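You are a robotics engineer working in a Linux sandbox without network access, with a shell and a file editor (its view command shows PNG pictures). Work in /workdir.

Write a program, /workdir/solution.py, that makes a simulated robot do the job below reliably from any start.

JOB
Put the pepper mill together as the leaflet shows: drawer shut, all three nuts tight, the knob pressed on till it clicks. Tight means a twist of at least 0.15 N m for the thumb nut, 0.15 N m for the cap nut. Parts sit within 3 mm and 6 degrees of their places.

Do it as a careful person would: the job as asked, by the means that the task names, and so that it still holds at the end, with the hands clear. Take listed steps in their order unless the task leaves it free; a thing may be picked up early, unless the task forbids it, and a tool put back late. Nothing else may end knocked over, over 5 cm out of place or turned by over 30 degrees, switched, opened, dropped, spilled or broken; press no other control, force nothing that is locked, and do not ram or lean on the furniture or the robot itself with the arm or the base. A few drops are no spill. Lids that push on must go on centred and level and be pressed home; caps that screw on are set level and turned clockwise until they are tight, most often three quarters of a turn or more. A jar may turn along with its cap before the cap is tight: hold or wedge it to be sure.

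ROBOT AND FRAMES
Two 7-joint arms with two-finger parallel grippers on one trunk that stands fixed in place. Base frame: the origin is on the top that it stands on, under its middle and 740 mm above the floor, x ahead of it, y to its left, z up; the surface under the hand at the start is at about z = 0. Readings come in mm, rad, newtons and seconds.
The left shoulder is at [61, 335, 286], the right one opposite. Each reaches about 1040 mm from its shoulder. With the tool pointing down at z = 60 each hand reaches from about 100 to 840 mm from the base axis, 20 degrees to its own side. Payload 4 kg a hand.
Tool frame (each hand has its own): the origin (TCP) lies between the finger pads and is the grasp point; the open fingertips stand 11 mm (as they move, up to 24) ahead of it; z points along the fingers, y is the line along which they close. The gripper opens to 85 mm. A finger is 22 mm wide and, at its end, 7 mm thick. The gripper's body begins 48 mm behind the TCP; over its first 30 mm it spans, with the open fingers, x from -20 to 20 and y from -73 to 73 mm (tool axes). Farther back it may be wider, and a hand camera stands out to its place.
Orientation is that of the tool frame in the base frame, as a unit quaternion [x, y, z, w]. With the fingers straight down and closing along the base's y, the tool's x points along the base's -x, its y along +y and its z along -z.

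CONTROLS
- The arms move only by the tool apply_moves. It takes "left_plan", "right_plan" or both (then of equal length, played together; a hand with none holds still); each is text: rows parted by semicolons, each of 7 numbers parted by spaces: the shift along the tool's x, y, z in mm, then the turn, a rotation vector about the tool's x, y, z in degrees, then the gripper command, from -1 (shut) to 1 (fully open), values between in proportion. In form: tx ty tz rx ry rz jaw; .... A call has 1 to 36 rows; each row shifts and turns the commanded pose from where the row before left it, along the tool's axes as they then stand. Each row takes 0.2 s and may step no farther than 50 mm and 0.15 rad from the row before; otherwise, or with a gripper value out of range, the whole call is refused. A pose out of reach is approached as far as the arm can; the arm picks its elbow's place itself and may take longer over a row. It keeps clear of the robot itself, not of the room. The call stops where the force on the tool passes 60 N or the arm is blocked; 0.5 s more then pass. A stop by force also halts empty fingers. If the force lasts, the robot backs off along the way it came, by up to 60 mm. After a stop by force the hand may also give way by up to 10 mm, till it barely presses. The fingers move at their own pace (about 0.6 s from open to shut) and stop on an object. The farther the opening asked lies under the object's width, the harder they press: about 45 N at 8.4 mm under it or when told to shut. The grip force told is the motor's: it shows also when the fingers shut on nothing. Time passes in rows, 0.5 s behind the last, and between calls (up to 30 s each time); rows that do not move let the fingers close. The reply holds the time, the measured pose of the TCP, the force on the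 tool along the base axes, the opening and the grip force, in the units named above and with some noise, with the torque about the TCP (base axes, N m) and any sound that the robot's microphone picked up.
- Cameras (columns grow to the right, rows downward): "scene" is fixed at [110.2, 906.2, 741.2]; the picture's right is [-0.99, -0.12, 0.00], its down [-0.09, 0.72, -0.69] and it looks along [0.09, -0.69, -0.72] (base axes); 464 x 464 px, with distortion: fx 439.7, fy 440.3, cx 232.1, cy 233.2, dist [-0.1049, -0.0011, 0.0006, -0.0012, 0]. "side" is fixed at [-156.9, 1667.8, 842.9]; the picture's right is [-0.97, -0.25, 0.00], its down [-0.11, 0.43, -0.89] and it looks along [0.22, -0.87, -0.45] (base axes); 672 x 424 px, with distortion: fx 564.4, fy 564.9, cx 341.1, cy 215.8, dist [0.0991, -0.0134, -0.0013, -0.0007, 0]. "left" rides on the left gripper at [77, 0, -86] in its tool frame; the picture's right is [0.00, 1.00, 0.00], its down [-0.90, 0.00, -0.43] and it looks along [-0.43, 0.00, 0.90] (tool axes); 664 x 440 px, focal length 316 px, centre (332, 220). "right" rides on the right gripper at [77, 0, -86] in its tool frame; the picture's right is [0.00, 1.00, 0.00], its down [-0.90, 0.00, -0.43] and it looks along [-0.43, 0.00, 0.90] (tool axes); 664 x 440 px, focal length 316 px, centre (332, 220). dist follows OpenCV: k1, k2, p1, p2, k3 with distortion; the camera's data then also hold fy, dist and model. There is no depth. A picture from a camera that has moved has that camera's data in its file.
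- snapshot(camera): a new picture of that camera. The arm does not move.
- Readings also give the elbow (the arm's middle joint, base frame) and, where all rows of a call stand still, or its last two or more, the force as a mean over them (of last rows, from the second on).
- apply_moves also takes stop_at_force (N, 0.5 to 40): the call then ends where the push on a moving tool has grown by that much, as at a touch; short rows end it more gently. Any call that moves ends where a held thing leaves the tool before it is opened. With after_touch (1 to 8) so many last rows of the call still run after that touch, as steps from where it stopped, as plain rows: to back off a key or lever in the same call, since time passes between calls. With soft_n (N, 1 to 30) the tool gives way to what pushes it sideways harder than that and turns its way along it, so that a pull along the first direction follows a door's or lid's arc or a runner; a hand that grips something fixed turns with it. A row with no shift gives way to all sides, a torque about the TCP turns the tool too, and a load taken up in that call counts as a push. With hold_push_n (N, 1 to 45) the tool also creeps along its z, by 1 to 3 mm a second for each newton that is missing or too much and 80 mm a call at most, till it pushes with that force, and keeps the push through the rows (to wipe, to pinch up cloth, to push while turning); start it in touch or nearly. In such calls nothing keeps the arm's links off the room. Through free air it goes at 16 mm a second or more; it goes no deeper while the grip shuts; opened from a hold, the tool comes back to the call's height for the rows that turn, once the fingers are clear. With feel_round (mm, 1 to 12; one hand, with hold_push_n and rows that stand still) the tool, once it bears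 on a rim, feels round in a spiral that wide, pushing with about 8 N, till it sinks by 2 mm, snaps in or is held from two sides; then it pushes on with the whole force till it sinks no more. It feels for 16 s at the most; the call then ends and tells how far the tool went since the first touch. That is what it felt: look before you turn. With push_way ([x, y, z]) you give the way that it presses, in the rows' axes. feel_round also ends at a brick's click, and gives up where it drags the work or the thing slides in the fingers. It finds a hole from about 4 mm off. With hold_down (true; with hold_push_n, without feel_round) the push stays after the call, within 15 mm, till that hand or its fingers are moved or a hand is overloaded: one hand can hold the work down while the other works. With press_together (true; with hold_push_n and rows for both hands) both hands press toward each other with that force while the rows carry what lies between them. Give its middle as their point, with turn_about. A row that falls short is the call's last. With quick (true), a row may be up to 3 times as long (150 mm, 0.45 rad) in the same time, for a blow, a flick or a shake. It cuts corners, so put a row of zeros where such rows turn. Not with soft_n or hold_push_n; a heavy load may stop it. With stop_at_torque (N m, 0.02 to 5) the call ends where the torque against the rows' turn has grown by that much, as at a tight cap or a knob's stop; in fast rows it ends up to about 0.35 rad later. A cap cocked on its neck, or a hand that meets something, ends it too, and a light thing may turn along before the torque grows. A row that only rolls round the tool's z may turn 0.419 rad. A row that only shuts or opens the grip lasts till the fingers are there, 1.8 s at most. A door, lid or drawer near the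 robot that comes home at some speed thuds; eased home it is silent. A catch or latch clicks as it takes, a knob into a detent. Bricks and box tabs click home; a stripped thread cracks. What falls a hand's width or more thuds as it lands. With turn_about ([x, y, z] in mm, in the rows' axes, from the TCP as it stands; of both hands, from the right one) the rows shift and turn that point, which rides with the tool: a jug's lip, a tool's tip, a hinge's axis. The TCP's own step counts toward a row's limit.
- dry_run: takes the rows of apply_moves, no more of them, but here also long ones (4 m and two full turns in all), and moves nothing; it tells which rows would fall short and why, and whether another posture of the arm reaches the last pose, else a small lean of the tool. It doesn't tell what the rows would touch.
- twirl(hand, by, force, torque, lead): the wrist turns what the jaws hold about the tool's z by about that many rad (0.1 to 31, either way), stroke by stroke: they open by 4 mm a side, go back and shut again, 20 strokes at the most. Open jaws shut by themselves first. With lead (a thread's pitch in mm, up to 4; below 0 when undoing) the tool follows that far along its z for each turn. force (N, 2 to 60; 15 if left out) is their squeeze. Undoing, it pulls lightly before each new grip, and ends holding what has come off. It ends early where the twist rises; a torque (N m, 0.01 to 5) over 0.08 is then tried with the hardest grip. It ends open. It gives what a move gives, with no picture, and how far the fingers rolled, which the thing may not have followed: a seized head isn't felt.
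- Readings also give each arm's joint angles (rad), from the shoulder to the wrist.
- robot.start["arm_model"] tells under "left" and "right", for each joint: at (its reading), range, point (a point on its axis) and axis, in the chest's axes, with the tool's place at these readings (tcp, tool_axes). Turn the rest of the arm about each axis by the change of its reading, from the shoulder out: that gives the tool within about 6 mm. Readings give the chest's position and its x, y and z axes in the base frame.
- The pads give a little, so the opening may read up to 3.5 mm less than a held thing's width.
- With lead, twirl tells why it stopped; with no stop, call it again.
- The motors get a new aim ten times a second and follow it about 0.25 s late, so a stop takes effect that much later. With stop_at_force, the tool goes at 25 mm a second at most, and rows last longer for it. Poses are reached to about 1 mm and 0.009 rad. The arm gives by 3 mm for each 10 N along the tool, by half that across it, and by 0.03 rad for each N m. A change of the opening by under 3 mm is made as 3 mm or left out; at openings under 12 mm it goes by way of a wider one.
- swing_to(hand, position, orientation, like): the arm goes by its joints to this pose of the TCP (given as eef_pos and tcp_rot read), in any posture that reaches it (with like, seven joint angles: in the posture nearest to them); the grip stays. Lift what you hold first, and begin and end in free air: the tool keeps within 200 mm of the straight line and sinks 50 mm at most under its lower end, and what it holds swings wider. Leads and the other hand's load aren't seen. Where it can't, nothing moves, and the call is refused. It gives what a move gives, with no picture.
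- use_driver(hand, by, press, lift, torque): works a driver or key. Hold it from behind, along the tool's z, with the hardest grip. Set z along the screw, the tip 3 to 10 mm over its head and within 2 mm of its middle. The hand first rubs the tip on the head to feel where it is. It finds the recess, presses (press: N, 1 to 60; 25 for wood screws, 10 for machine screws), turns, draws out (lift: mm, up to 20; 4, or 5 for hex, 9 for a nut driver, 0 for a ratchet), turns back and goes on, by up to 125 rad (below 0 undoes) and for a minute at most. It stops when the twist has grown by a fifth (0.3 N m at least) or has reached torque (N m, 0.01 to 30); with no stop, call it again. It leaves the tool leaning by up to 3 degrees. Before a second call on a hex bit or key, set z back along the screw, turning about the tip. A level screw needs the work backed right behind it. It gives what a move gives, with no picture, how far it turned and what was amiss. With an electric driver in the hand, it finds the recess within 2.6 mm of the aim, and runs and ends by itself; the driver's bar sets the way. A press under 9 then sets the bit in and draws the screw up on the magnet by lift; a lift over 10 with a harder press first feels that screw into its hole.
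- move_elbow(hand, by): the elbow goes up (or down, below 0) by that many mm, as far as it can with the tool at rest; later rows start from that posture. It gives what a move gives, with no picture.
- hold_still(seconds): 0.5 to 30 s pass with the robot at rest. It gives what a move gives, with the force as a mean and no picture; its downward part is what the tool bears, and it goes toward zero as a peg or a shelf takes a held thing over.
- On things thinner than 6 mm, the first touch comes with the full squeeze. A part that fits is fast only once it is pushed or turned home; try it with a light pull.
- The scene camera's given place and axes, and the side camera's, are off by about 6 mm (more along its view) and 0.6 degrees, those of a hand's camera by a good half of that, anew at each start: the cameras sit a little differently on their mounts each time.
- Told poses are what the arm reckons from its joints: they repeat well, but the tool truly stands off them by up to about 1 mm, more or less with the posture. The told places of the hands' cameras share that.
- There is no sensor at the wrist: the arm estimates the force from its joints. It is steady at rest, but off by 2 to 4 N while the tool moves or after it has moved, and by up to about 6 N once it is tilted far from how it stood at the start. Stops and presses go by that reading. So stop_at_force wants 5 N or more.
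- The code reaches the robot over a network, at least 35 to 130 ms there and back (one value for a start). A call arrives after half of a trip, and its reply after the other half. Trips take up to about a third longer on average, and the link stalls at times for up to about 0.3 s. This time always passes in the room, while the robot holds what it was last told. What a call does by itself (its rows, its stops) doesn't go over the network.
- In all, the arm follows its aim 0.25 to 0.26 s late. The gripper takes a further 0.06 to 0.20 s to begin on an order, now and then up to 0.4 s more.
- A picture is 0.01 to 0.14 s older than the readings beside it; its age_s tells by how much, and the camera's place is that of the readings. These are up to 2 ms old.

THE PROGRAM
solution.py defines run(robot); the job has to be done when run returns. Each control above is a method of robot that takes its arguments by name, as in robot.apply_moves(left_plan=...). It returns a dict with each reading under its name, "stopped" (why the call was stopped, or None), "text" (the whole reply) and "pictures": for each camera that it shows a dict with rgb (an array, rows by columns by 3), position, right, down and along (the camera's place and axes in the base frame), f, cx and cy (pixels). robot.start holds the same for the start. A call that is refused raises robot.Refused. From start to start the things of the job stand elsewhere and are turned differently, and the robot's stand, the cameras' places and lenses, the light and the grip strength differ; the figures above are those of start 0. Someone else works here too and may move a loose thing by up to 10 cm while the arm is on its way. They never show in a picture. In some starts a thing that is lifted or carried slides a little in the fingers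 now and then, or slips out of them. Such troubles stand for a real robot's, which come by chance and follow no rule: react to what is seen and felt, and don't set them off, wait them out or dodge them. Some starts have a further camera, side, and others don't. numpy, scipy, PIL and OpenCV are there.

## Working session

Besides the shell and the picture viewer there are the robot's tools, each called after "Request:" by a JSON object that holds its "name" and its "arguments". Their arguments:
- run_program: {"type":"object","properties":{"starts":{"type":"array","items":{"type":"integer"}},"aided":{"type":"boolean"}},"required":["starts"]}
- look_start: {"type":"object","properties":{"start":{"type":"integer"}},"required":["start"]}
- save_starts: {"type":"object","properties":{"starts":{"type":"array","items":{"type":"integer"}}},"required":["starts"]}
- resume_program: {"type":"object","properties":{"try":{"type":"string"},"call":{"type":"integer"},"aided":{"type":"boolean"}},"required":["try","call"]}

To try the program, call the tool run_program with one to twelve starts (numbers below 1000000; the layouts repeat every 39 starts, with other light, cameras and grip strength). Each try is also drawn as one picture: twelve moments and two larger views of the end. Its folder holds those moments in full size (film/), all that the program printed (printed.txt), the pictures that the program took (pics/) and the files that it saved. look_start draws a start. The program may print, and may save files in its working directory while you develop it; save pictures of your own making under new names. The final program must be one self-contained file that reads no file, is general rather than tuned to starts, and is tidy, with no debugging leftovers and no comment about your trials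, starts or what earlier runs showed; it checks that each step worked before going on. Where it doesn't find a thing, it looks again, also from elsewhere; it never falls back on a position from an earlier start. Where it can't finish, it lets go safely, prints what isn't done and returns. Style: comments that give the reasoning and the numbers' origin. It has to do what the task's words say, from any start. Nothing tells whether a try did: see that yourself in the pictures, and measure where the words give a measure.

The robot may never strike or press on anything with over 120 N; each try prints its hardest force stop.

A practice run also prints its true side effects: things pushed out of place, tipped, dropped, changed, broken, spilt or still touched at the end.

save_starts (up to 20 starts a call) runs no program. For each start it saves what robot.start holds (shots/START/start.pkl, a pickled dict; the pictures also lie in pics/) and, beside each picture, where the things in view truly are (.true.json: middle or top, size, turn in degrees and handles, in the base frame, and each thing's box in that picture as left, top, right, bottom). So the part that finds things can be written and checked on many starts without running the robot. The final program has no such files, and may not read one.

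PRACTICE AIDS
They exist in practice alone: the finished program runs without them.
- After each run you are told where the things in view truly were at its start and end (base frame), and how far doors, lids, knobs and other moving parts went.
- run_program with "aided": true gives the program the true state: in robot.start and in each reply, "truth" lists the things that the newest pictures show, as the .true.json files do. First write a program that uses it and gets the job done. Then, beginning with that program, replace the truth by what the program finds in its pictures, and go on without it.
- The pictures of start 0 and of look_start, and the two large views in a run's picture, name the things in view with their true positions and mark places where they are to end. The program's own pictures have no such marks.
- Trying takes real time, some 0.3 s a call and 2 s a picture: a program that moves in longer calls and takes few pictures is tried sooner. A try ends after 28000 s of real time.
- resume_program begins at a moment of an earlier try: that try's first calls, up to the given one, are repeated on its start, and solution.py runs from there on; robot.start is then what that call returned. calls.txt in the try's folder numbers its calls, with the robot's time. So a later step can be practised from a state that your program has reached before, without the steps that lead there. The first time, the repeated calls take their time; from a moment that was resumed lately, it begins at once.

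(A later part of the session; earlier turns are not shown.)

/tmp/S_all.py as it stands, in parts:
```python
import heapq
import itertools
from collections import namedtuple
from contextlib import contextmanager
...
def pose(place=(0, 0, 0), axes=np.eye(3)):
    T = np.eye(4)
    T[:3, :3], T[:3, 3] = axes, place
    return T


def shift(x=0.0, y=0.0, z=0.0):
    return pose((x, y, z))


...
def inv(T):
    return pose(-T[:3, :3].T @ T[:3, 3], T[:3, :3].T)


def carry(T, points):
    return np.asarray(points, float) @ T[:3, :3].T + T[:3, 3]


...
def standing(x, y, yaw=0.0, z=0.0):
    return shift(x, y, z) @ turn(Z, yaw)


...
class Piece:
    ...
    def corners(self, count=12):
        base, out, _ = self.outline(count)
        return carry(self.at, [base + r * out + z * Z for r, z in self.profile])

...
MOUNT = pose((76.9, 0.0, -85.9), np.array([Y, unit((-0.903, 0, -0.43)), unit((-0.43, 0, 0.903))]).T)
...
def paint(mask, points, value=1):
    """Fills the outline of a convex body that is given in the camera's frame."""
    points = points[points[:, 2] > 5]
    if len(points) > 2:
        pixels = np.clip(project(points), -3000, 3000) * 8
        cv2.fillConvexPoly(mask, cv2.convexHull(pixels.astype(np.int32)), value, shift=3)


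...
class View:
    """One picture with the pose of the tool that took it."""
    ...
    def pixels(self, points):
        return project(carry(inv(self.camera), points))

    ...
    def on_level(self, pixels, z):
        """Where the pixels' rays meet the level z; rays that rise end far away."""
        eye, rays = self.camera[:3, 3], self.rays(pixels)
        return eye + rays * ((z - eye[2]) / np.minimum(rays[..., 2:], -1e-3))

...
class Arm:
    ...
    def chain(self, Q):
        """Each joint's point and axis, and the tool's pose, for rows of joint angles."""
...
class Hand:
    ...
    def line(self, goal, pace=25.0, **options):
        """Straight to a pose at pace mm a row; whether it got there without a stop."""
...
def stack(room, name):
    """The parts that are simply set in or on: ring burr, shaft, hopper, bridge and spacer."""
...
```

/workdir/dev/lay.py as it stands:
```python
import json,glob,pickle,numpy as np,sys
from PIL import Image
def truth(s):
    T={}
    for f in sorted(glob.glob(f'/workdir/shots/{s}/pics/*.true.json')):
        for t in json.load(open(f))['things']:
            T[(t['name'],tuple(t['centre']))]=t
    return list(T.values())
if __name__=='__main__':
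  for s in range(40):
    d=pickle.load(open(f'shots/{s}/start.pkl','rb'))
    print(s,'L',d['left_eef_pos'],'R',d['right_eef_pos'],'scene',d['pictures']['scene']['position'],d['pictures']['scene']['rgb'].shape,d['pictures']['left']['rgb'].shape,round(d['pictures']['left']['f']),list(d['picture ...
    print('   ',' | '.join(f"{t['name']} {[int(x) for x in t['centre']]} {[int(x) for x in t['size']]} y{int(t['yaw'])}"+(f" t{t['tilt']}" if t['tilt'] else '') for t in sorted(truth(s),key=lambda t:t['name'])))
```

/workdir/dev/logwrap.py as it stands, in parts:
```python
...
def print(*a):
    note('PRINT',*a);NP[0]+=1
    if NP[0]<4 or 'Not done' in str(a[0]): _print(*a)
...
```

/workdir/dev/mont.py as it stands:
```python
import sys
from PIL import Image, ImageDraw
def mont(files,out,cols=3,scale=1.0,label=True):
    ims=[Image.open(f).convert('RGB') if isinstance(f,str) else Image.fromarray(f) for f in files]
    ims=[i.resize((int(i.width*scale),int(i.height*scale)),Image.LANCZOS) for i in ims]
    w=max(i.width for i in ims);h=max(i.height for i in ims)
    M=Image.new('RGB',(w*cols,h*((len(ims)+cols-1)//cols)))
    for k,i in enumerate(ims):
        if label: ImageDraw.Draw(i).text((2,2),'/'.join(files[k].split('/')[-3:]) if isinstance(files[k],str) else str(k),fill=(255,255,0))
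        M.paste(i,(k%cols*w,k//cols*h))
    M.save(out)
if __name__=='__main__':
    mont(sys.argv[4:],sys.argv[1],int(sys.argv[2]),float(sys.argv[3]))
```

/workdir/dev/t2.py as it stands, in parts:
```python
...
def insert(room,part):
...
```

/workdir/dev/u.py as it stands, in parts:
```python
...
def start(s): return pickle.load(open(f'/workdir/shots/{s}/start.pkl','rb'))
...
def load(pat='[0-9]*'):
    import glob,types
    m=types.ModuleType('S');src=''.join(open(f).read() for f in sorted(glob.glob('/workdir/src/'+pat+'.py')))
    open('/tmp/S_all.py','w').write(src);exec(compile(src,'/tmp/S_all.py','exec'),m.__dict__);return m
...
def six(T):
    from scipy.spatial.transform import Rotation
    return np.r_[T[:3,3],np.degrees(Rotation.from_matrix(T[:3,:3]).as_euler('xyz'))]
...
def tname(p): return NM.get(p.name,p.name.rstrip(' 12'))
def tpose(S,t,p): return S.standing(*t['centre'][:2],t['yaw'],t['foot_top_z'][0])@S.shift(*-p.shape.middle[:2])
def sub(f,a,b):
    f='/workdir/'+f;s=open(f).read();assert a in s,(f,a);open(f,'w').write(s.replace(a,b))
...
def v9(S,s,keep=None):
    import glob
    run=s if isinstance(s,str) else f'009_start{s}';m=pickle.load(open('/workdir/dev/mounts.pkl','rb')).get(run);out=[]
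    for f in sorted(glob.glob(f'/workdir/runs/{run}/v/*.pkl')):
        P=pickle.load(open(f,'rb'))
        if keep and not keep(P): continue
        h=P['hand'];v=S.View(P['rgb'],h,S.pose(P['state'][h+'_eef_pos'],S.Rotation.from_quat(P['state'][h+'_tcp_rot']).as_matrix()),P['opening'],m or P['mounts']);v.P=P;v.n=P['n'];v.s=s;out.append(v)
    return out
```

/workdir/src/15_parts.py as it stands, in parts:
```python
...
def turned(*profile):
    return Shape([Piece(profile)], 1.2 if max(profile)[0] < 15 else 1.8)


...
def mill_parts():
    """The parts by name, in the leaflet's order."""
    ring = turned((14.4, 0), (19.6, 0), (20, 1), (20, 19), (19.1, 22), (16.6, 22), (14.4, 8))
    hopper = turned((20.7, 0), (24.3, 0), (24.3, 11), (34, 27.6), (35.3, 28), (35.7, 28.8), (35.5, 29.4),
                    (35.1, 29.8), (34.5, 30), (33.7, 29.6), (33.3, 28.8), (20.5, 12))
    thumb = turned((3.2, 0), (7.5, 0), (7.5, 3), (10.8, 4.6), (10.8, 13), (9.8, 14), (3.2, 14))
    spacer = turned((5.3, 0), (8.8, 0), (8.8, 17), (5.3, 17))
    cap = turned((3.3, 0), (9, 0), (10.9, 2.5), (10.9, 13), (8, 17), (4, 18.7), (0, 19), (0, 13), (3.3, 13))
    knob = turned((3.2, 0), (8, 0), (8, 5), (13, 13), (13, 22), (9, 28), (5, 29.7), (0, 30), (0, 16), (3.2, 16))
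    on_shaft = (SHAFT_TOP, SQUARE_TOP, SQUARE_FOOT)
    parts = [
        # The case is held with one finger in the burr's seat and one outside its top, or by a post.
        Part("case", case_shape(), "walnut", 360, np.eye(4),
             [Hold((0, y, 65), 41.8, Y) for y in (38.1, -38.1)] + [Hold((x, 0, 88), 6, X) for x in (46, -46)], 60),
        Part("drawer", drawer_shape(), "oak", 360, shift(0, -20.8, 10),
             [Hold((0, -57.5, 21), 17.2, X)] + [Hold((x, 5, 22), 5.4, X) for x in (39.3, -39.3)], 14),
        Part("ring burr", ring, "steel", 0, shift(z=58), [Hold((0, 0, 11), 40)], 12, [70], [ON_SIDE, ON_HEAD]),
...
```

View /workdir/pics/a.png

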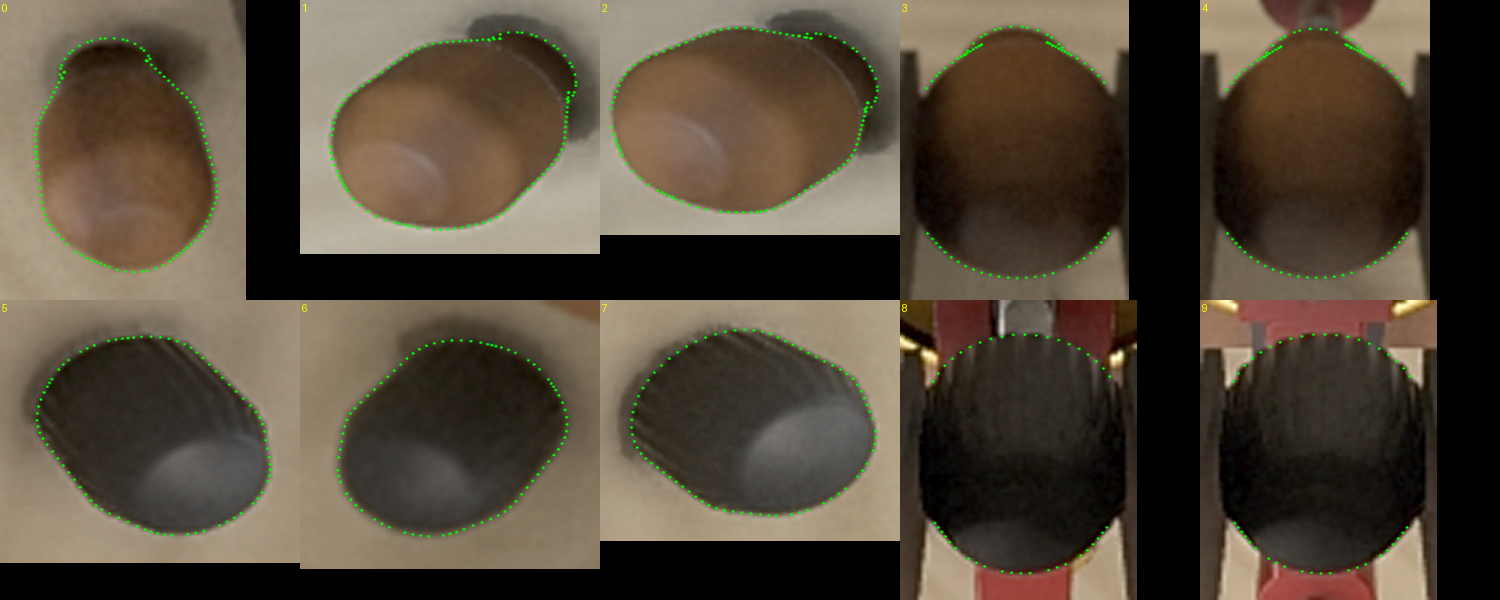

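```bash
cd /workdir; python - <<'E'
import sys;sys.path.insert(0,'dev')
from u import *
f='src/15_parts.py'
sub(f,"turned((3.3, 0), (9, 0), (10.9, 2.5), (10.9, 13), (8, 17), (4, 18.7), (0, 19), (0, 13), (3.3, 13))","turned((3.3, 0), (8.1, 0), (10.8, 2.8), (10.8, 12.5), (8.4, 17), (4, 18.7), (0, 19), (0, 13), (3.3, 13))")
sub(f,"turned((3.2, 0), (8, 0), (8, 5), (13, 13), (13, 22), (9, 28), (5, 29.7), (0, 30), (0, 16), (3.2, 16))","turned((3.2, 0), (7.5, 0), (7.5, 2), (12.9, 12.4), (12.9, 22.8), (11, 26), (6.5, 30), (0, 30), (0, 16),\n                  (3.2, 16))")
E
cat >> dev/u.py <<'E'
def shotviews(S,k):
    st=start(k);out=[];m={h:S.MOUNT.copy() for h in S.HANDS}
    for h in S.HANDS:
        v=S.View(st['pictures'][h]['rgb'],h,S.pose(st[h+'_eef_pos'],S.Rotation.from_quat(st[h+'_tcp_rot']).as_matrix()),st[h+'_width'],m);v.P=dict(truth=truth(k),state=st,loads={},stack=[],hand=h);v.n=0;v.s=k;out.append(v)
    return out
def true_leaflet(S,k):
    t=[t for t in truth(k%39) if t['name']=='leaflet'][0];return S.standing(*t['centre'][:2],t['yaw']+90)@S.shift(-96.5)
E
cat > dev/c1.py <<'E'
from u import *
import matplotlib;matplotlib.use('Agg');import matplotlib.pyplot as plt
E
python dev/c1.py; cat > dev/c1.py <<'E'
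from u import *
S=load();parts=S.mill_parts()
V=[v for k in range(40) for v in shotviews(S,k)]+[v for s in (0,1,4,8,12,19,27,31) for v in v9(S,s,lambda P:P['n']<330 and not P['loads'] and ('search' not in P['stack'] or P['n']<60))]
D={};tb=[]
def sil(v,p,T):
    m=np.zeros((440,664),np.uint8);M=S.inv(v.camera)@T
    for pc in p.shape.solids:
        c=S.carry(M,pc.corners(16))
        for a,b in zip(c,c[1:]): S.paint(m,np.r_[a,b])
    return m
for v in V:
    L=np.log(v.smooth+6);px=np.stack(np.meshgrid(np.arange(664),np.arange(440)),-1);w=S.carry(S.inv(true_leaflet(S,v.s)),v.on_level(px,0))
    ok=(v.blind==0)&(w[...,0]<-15)&(w[...,0]>-420)&(abs(w[...,1])<480);ms=[]
    for t in v.P['truth']:
        p=[p for p in parts.values() if tname(p)==t['name']]
        if not p or t['tilt']>3: continue
        m=sil(v,p[0],tpose(S,t,p[0]));ms.append((p[0].name,m,t['foot_top_z'][0]));ok&=cv2.dilate(m,np.ones((9,9)))==0
    if ok.sum()<5000: continue
    t0=np.median(L[ok],0);tb.append(np.exp(t0)-6);L-=t0;F=np.stack([L[...,0]-L[...,1],L[...,1]-L[...,2],L[...,1]],-1);D.setdefault('table',[]).append(F[ok][::200])
    tot=sum(m for _,m,_ in ms)
    for n,m,z in ms:
        e=(cv2.erode(m,np.ones((5,5)))>0)&(v.blind==0)&(tot==1)
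        if e.sum()>20 and z<1: D.setdefault(n,[]).append(F[e][np.random.randint(e.sum(),size=300)])
tb=np.array(tb);print(np.percentile(np.c_[tb,np.log(tb[:,0]/tb[:,1]),np.log(tb[:,1]/tb[:,2])],[0,5,50,95,100],axis=0))
ims=[]
for n,l in D.items():
    A=np.concatenate(l);med=np.array([np.median(a,0) for a in l]);print(n,len(l),'pix5-95',np.percentile(A,[5,95],axis=0).T.tolist().__repr__()[:0],*np.percentile(A,[5,50,95],axis=0).T,'| med range',*np.percentile(med,[1,99],axis=0).T)
    row=[]
    for (i,j,ri,rj) in ((0,1,(-.8,1.2),(-1,1.4)),(2,1,(-2.8,1),(-1,1.4))):
        H=np.histogram2d(A[:,j],A[:,i],(120,100),(rj,ri))[0];im=(255-255*np.log1p(H)/np.log1p(H.max())).astype(np.uint8);im=cv2.cvtColor(cv2.resize(im,None,fx=2,fy=2),cv2.COLOR_GRAY2RGB)
        for g in np.arange(-3,2,.5):
            x=int((g-ri[0])/(ri[1]-ri[0])*200);y=int((g-rj[0])/(rj[1]-rj[0])*240);c=(255,0,0) if g==0 else (150,200,255);cv2.line(im,(x,0),(x,240),c);cv2.line(im,(0,y),(200,y),c)
        row.append(im[::-1])
    im=np.hstack(row).copy();cv2.putText(im,n,(20,15),0,.5,(0,100,0),1);im[:,-2:]=0;im[-2:]=0;ims.append(im)
mont(ims,'/workdir/pics/a.png',4)
E
cd dev; time python c1.py
```

```text
Traceback (most recent call last):
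  File "/workdir/dev/c1.py", line 2, in <module>
    import matplotlib;matplotlib.use('Agg');import matplotlib.pyplot as plt
    ^^^^^^^^^^^^^^^^^
ModuleNotFoundError: No module named 'matplotlib'
bash:  3982 Killed                     python c1.py

real	0m26.136s
user	0m7.321s
sys	0m9.137s
```

View /workdir/pics/a.png

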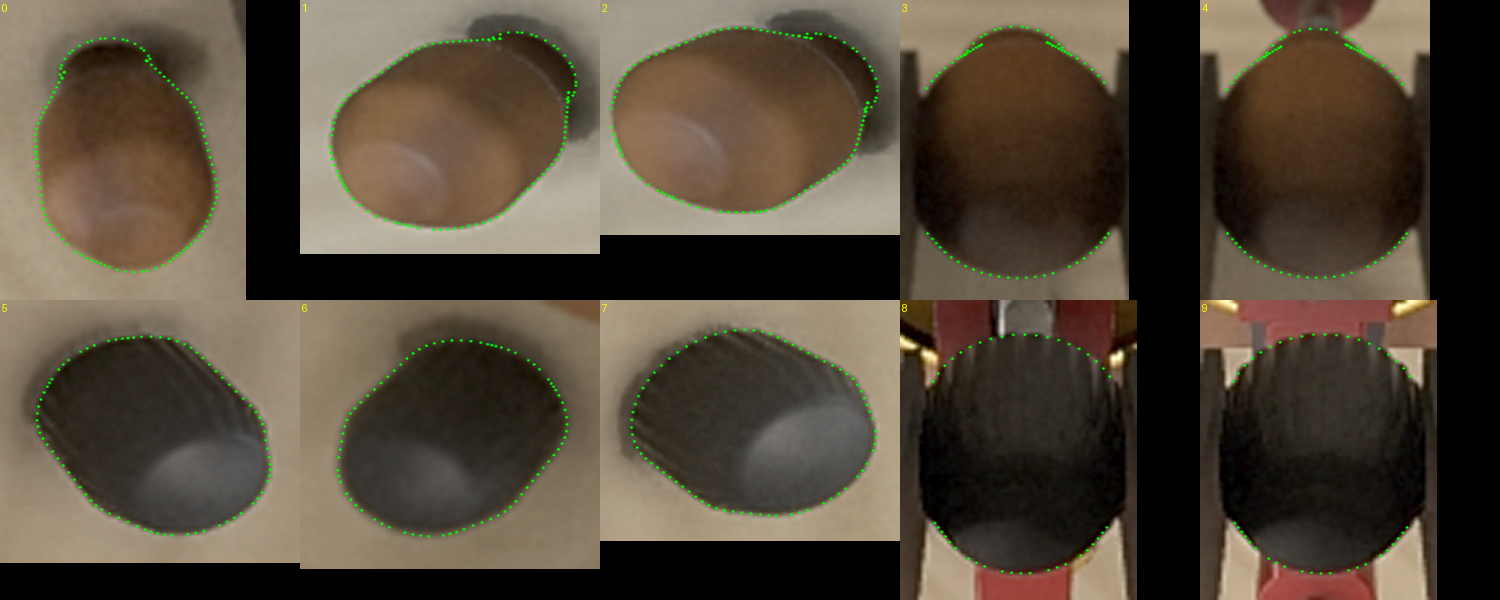

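```bash
cd /workdir/dev; free -m | head -2; python - <<'E'
from u import *
sub('dev/u.py',"v.s=s;out.append(v)\n    return out","v.s=s;yield v")
sub('dev/c1.py',"V=[v for k in range(40) for v in shotviews(S,k)]+[v for","import itertools\nV=itertools.chain((v for k in range(40) for v in shotviews(S,k)),(v for")
sub('dev/c1.py',"P['n']<60))]","P['n']<60))))")
sub('dev/c1.py',"F[ok][::200]","F[ok][::200].copy()")
E
time python c1.py
```

```text
               total        used        free      shared  buff/cache   available
Mem:            3984         272        3792          13          88        3712
[[ 78.29  65.69  51.39   0.02   0.13]
 [113.88  98.17  76.61   0.05   0.15]
 [144.96 125.51  98.12   0.14   0.25]
 [173.53 154.44 126.34   0.18   0.3 ]
 [208.34 179.95 149.26   0.22   0.35]]
table 462 pix5-95  [-0.03 -0.    0.02] [-0.04 -0.    0.03] [-0.49 -0.    0.18] | med range [-0.01  0.  ] [-0.01  0.01] [-0.02  0.02]
case 370 pix5-95  [-0.07  0.24  0.35] [-0.17  0.12  0.36] [-1.86 -0.74 -0.25] | med range [0.16 0.34] [-0.    0.34] [-1.64 -0.28]
bridge 224 pix5-95  [-0.14 -0.11  0.01] [-0.23 -0.2   0.01] [-1.73 -1.02 -0.56] | med range [-0.13 -0.01] [-0.23 -0.05] [-1.46 -0.45]
thumb nut 1 364 pix5-95  [-0.    0.16  0.27] [0.23 0.66 1.04] [-1.08 -0.41  0.41] | med range [-0.13  0.25] [-0.04  0.95] [-0.83  0.59]
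shaft 188 pix5-95  [-0.07 -0.01  0.02] [-0.14 -0.02  0.02] [-0.63 -0.39 -0.15] | med range [-0.05  0.02] [-0.11  0.01] [-0.6  -0.19]
hopper 168 pix5-95  [-0.03  0.21  0.35] [-0.06  0.76  1.28] [-1.43 -0.69 -0.09] | med range [-0.09  0.33] [-0.21  1.05] [-1.62 -0.35]
crank 228 pix5-95  [0.22 0.75 1.01] [-0.2  -0.09  0.14] [-1.8  -1.03 -0.33] | med range [0.06 0.98] [-0.21  0.12] [-1.74 -0.18]
cap nut 202 pix5-95  [-0.13 -0.08  0.02] [-0.22 -0.15  0.02] [-1.69 -1.19 -0.61] | med range [-0.11  0.01] [-0.2   0.01] [-1.62 -0.78]
knob 174 pix5-95  [0.17 0.29 0.35] [0.02 0.24 0.36] [-1.54 -0.8  -0.35] | med range [0.05 0.34] [0.03 0.32] [-1.52 -0.49]
drawer 257 pix5-95  [0.08 0.18 0.33] [0.02 0.21 0.48] [-1.49 -0.61 -0.08] | med range [0.08 0.28] [0.01 0.34] [-1.3  -0.16]
ring burr 183 pix5-95  [-0.11 -0.01  0.03] [-0.21 -0.04  0.04] [-1.01 -0.52  0.26] | med range [-0.05  0.03] [-0.12  0.03] [-1.2  -0.29]
spacer 155 pix5-95  [-0.58 -0.28 -0.04] [-0.84 -0.52 -0.15] [-2.23 -1.02 -0.31] | med range [-0.42 -0.12] [-0.65 -0.31] [-1.45 -0.5 ]
real	0m26.150s
user	0m24.256s
sys	0m1.338s
```

View /workdir/pics/a.png

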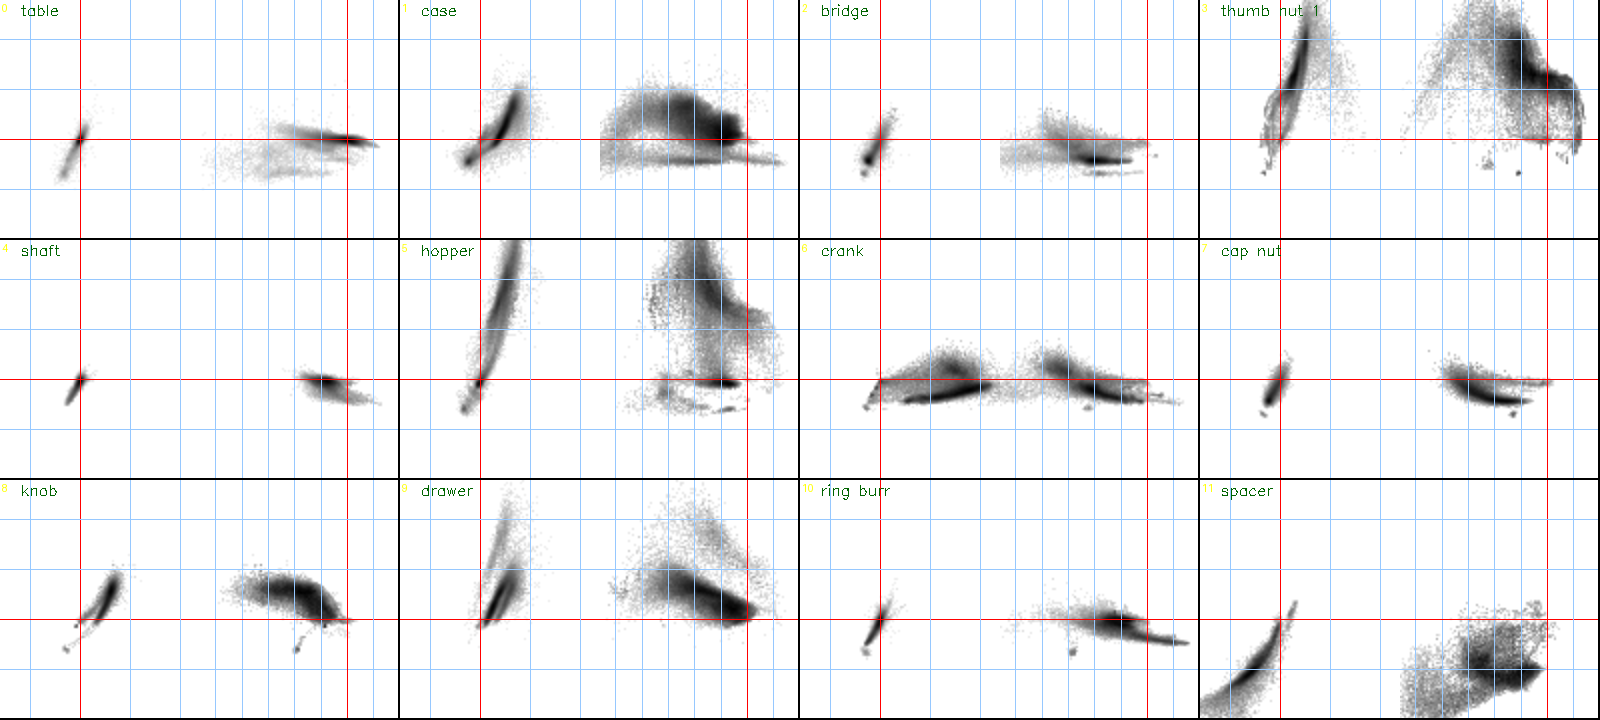

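```bash
cd /workdir/dev; cat > c2.py <<'E'
from u import *
S=load();ims=[]
for s in (0,1,4,8,12,19,27,31):
    for v in v9(S,s,lambda P:'first_look' in P['stack']):
        im=v.rgb.copy();c=v.pixels(S.carry(true_leaflet(S,s),[(0,-210,0),(0,210,0),(152,210,264),(152,-210,264)]))
        for p in c: cv2.circle(im,tuple(p.astype(int)),5,(0,255,0),1)
        ims.append(im)
mont(ims,'/workdir/pics/a.png',4,.62)
L=np.array([six(true_leaflet(S,k))[[0,1,5]] for k in range(39)]);print(L.min(0),L.max(0),np.sort(L[:,2]).round())
print(np.sort([S.inv(true_leaflet(S,k))[0,3] for k in range(39)]).round(),np.sort([S.inv(true_leaflet(S,k))[1,3] for k in range(39)]).round())
E
python c2.py
```

```text
[ 377.97 -285.37  -46.  ] [534.5  204.73  47.  ] [-46. -46. -46. -45. -45.  -4.  -3.  -3.  -2.  -2.  -2.  -2.  -2.  -2.  -1.  -1.  -1.  -1.  -1.  -1.  -1.   0.   0.   0.   0.   1.   2.   2.   2.   3.   3.   4.   4.
   5.  43.  44.  45.  46.  47.]
[-534. -530. -528. -527. -525. -523. -521. -518. -516. -515. -512. -507. -481. -474. -472. -470. -470. -465. -465. -459. -458. -456. -453. -450. -440. -429. -416. -412.
 -398. -319. -312. -309. -303. -284. -272. -260. -259. -258. -205.] [-397. -371. -364. -362. -341. -237.  -86.  -72.  -69.  -51.  -31.    4.   22.   37.   45.   55.   57.   62.   77.   89.  107.  109.  109.  144.  152.  160.  162.  187.
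  200.  204.  218.  230.  249.  263.  302.  307.  323.  326.  327.]
```

View /workdir/pics/a.png

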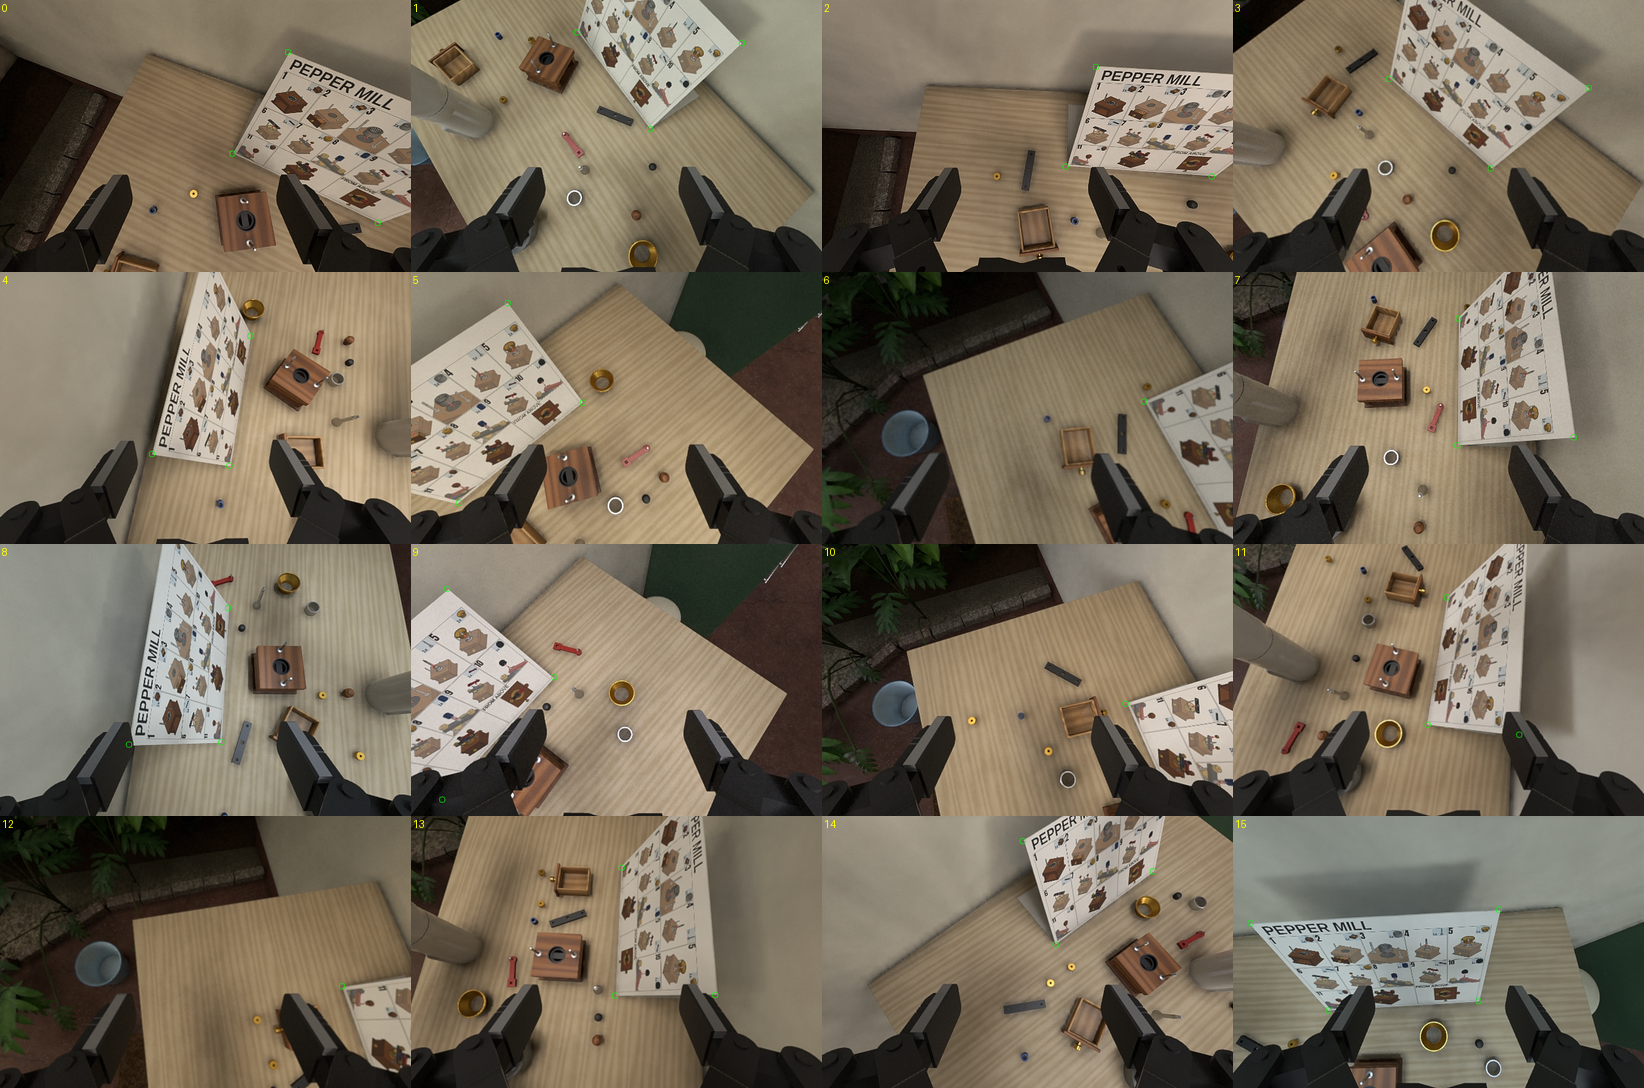

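```bash
cd /workdir/dev; cat > c3.py <<'E'
from u import *
S=load()
px=np.stack(np.meshgrid(np.arange(664),np.arange(440)),-1)[::4,::4]
for s in (0,4,12,31):
    D={'left':[],'right':[]}
    for v in v9(S,s,lambda P:P['n']<300):
        L=np.log(v.smooth+6)[::4,::4];w=S.carry(S.inv(true_leaflet(S,s)),v.on_level(px,0));ok=(v.blind[::4,::4]==0)&(w[...,0]<-15)&(w[...,0]>-420)&(abs(w[...,1])<480)
        if ok.sum()>500: l=L[ok];D[v.hand].append(np.median(np.c_[l[:,0]-l[:,1],l[:,1]-l[:,2],l[:,1]],0))
    for h in D: print(s,h,len(D[h]),D[h][0],*np.percentile(D[h],[0,10,50,90,100],axis=0).T)
E
python c3.py
```

```text
0 left 56 [0.17 0.26 4.77] [0.16 0.17 0.17 0.18 0.19] [0.25 0.26 0.26 0.27 0.29] [4.54 4.75 4.83 4.93 5.  ]
0 right 7 [0.08 0.22 4.97] [0.07 0.08 0.08 0.09 0.09] [0.21 0.21 0.22 0.22 0.23] [4.75 4.81 4.9  4.99 5.02]
4 left 18 [0.13 0.23 5.05] [0.13 0.13 0.14 0.14 0.14] [0.23 0.23 0.23 0.24 0.24] [4.75 4.8  4.93 5.02 5.07]
4 right 45 [0.13 0.25 5.01] [0.13 0.13 0.14 0.15 0.16] [0.25 0.25 0.26 0.27 0.28] [4.48 4.57 4.86 4.98 5.01]
12 left 52 [0.06 0.15 4.99] [0.05 0.05 0.06 0.07 0.09] [0.13 0.14 0.15 0.16 0.16] [4.66 4.77 4.93 5.06 5.15]
12 right 10 [0.11 0.16 5.07] [0.11 0.11 0.12 0.12 0.12] [0.16 0.16 0.17 0.17 0.17] [4.79 4.91 5.02 5.07 5.07]
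31 left 37 [0.12 0.18 4.9 ] [0.11 0.12 0.12 0.14 0.15] [0.18 0.18 0.19 0.2  0.25] [4.39 4.53 4.7  4.82 4.9 ]
31 right 25 [0.02 0.13 4.89] [0.02 0.02 0.03 0.03 0.04] [0.13 0.14 0.14 0.15 0.16] [4.47 4.63 4.81 4.9  4.92]
```

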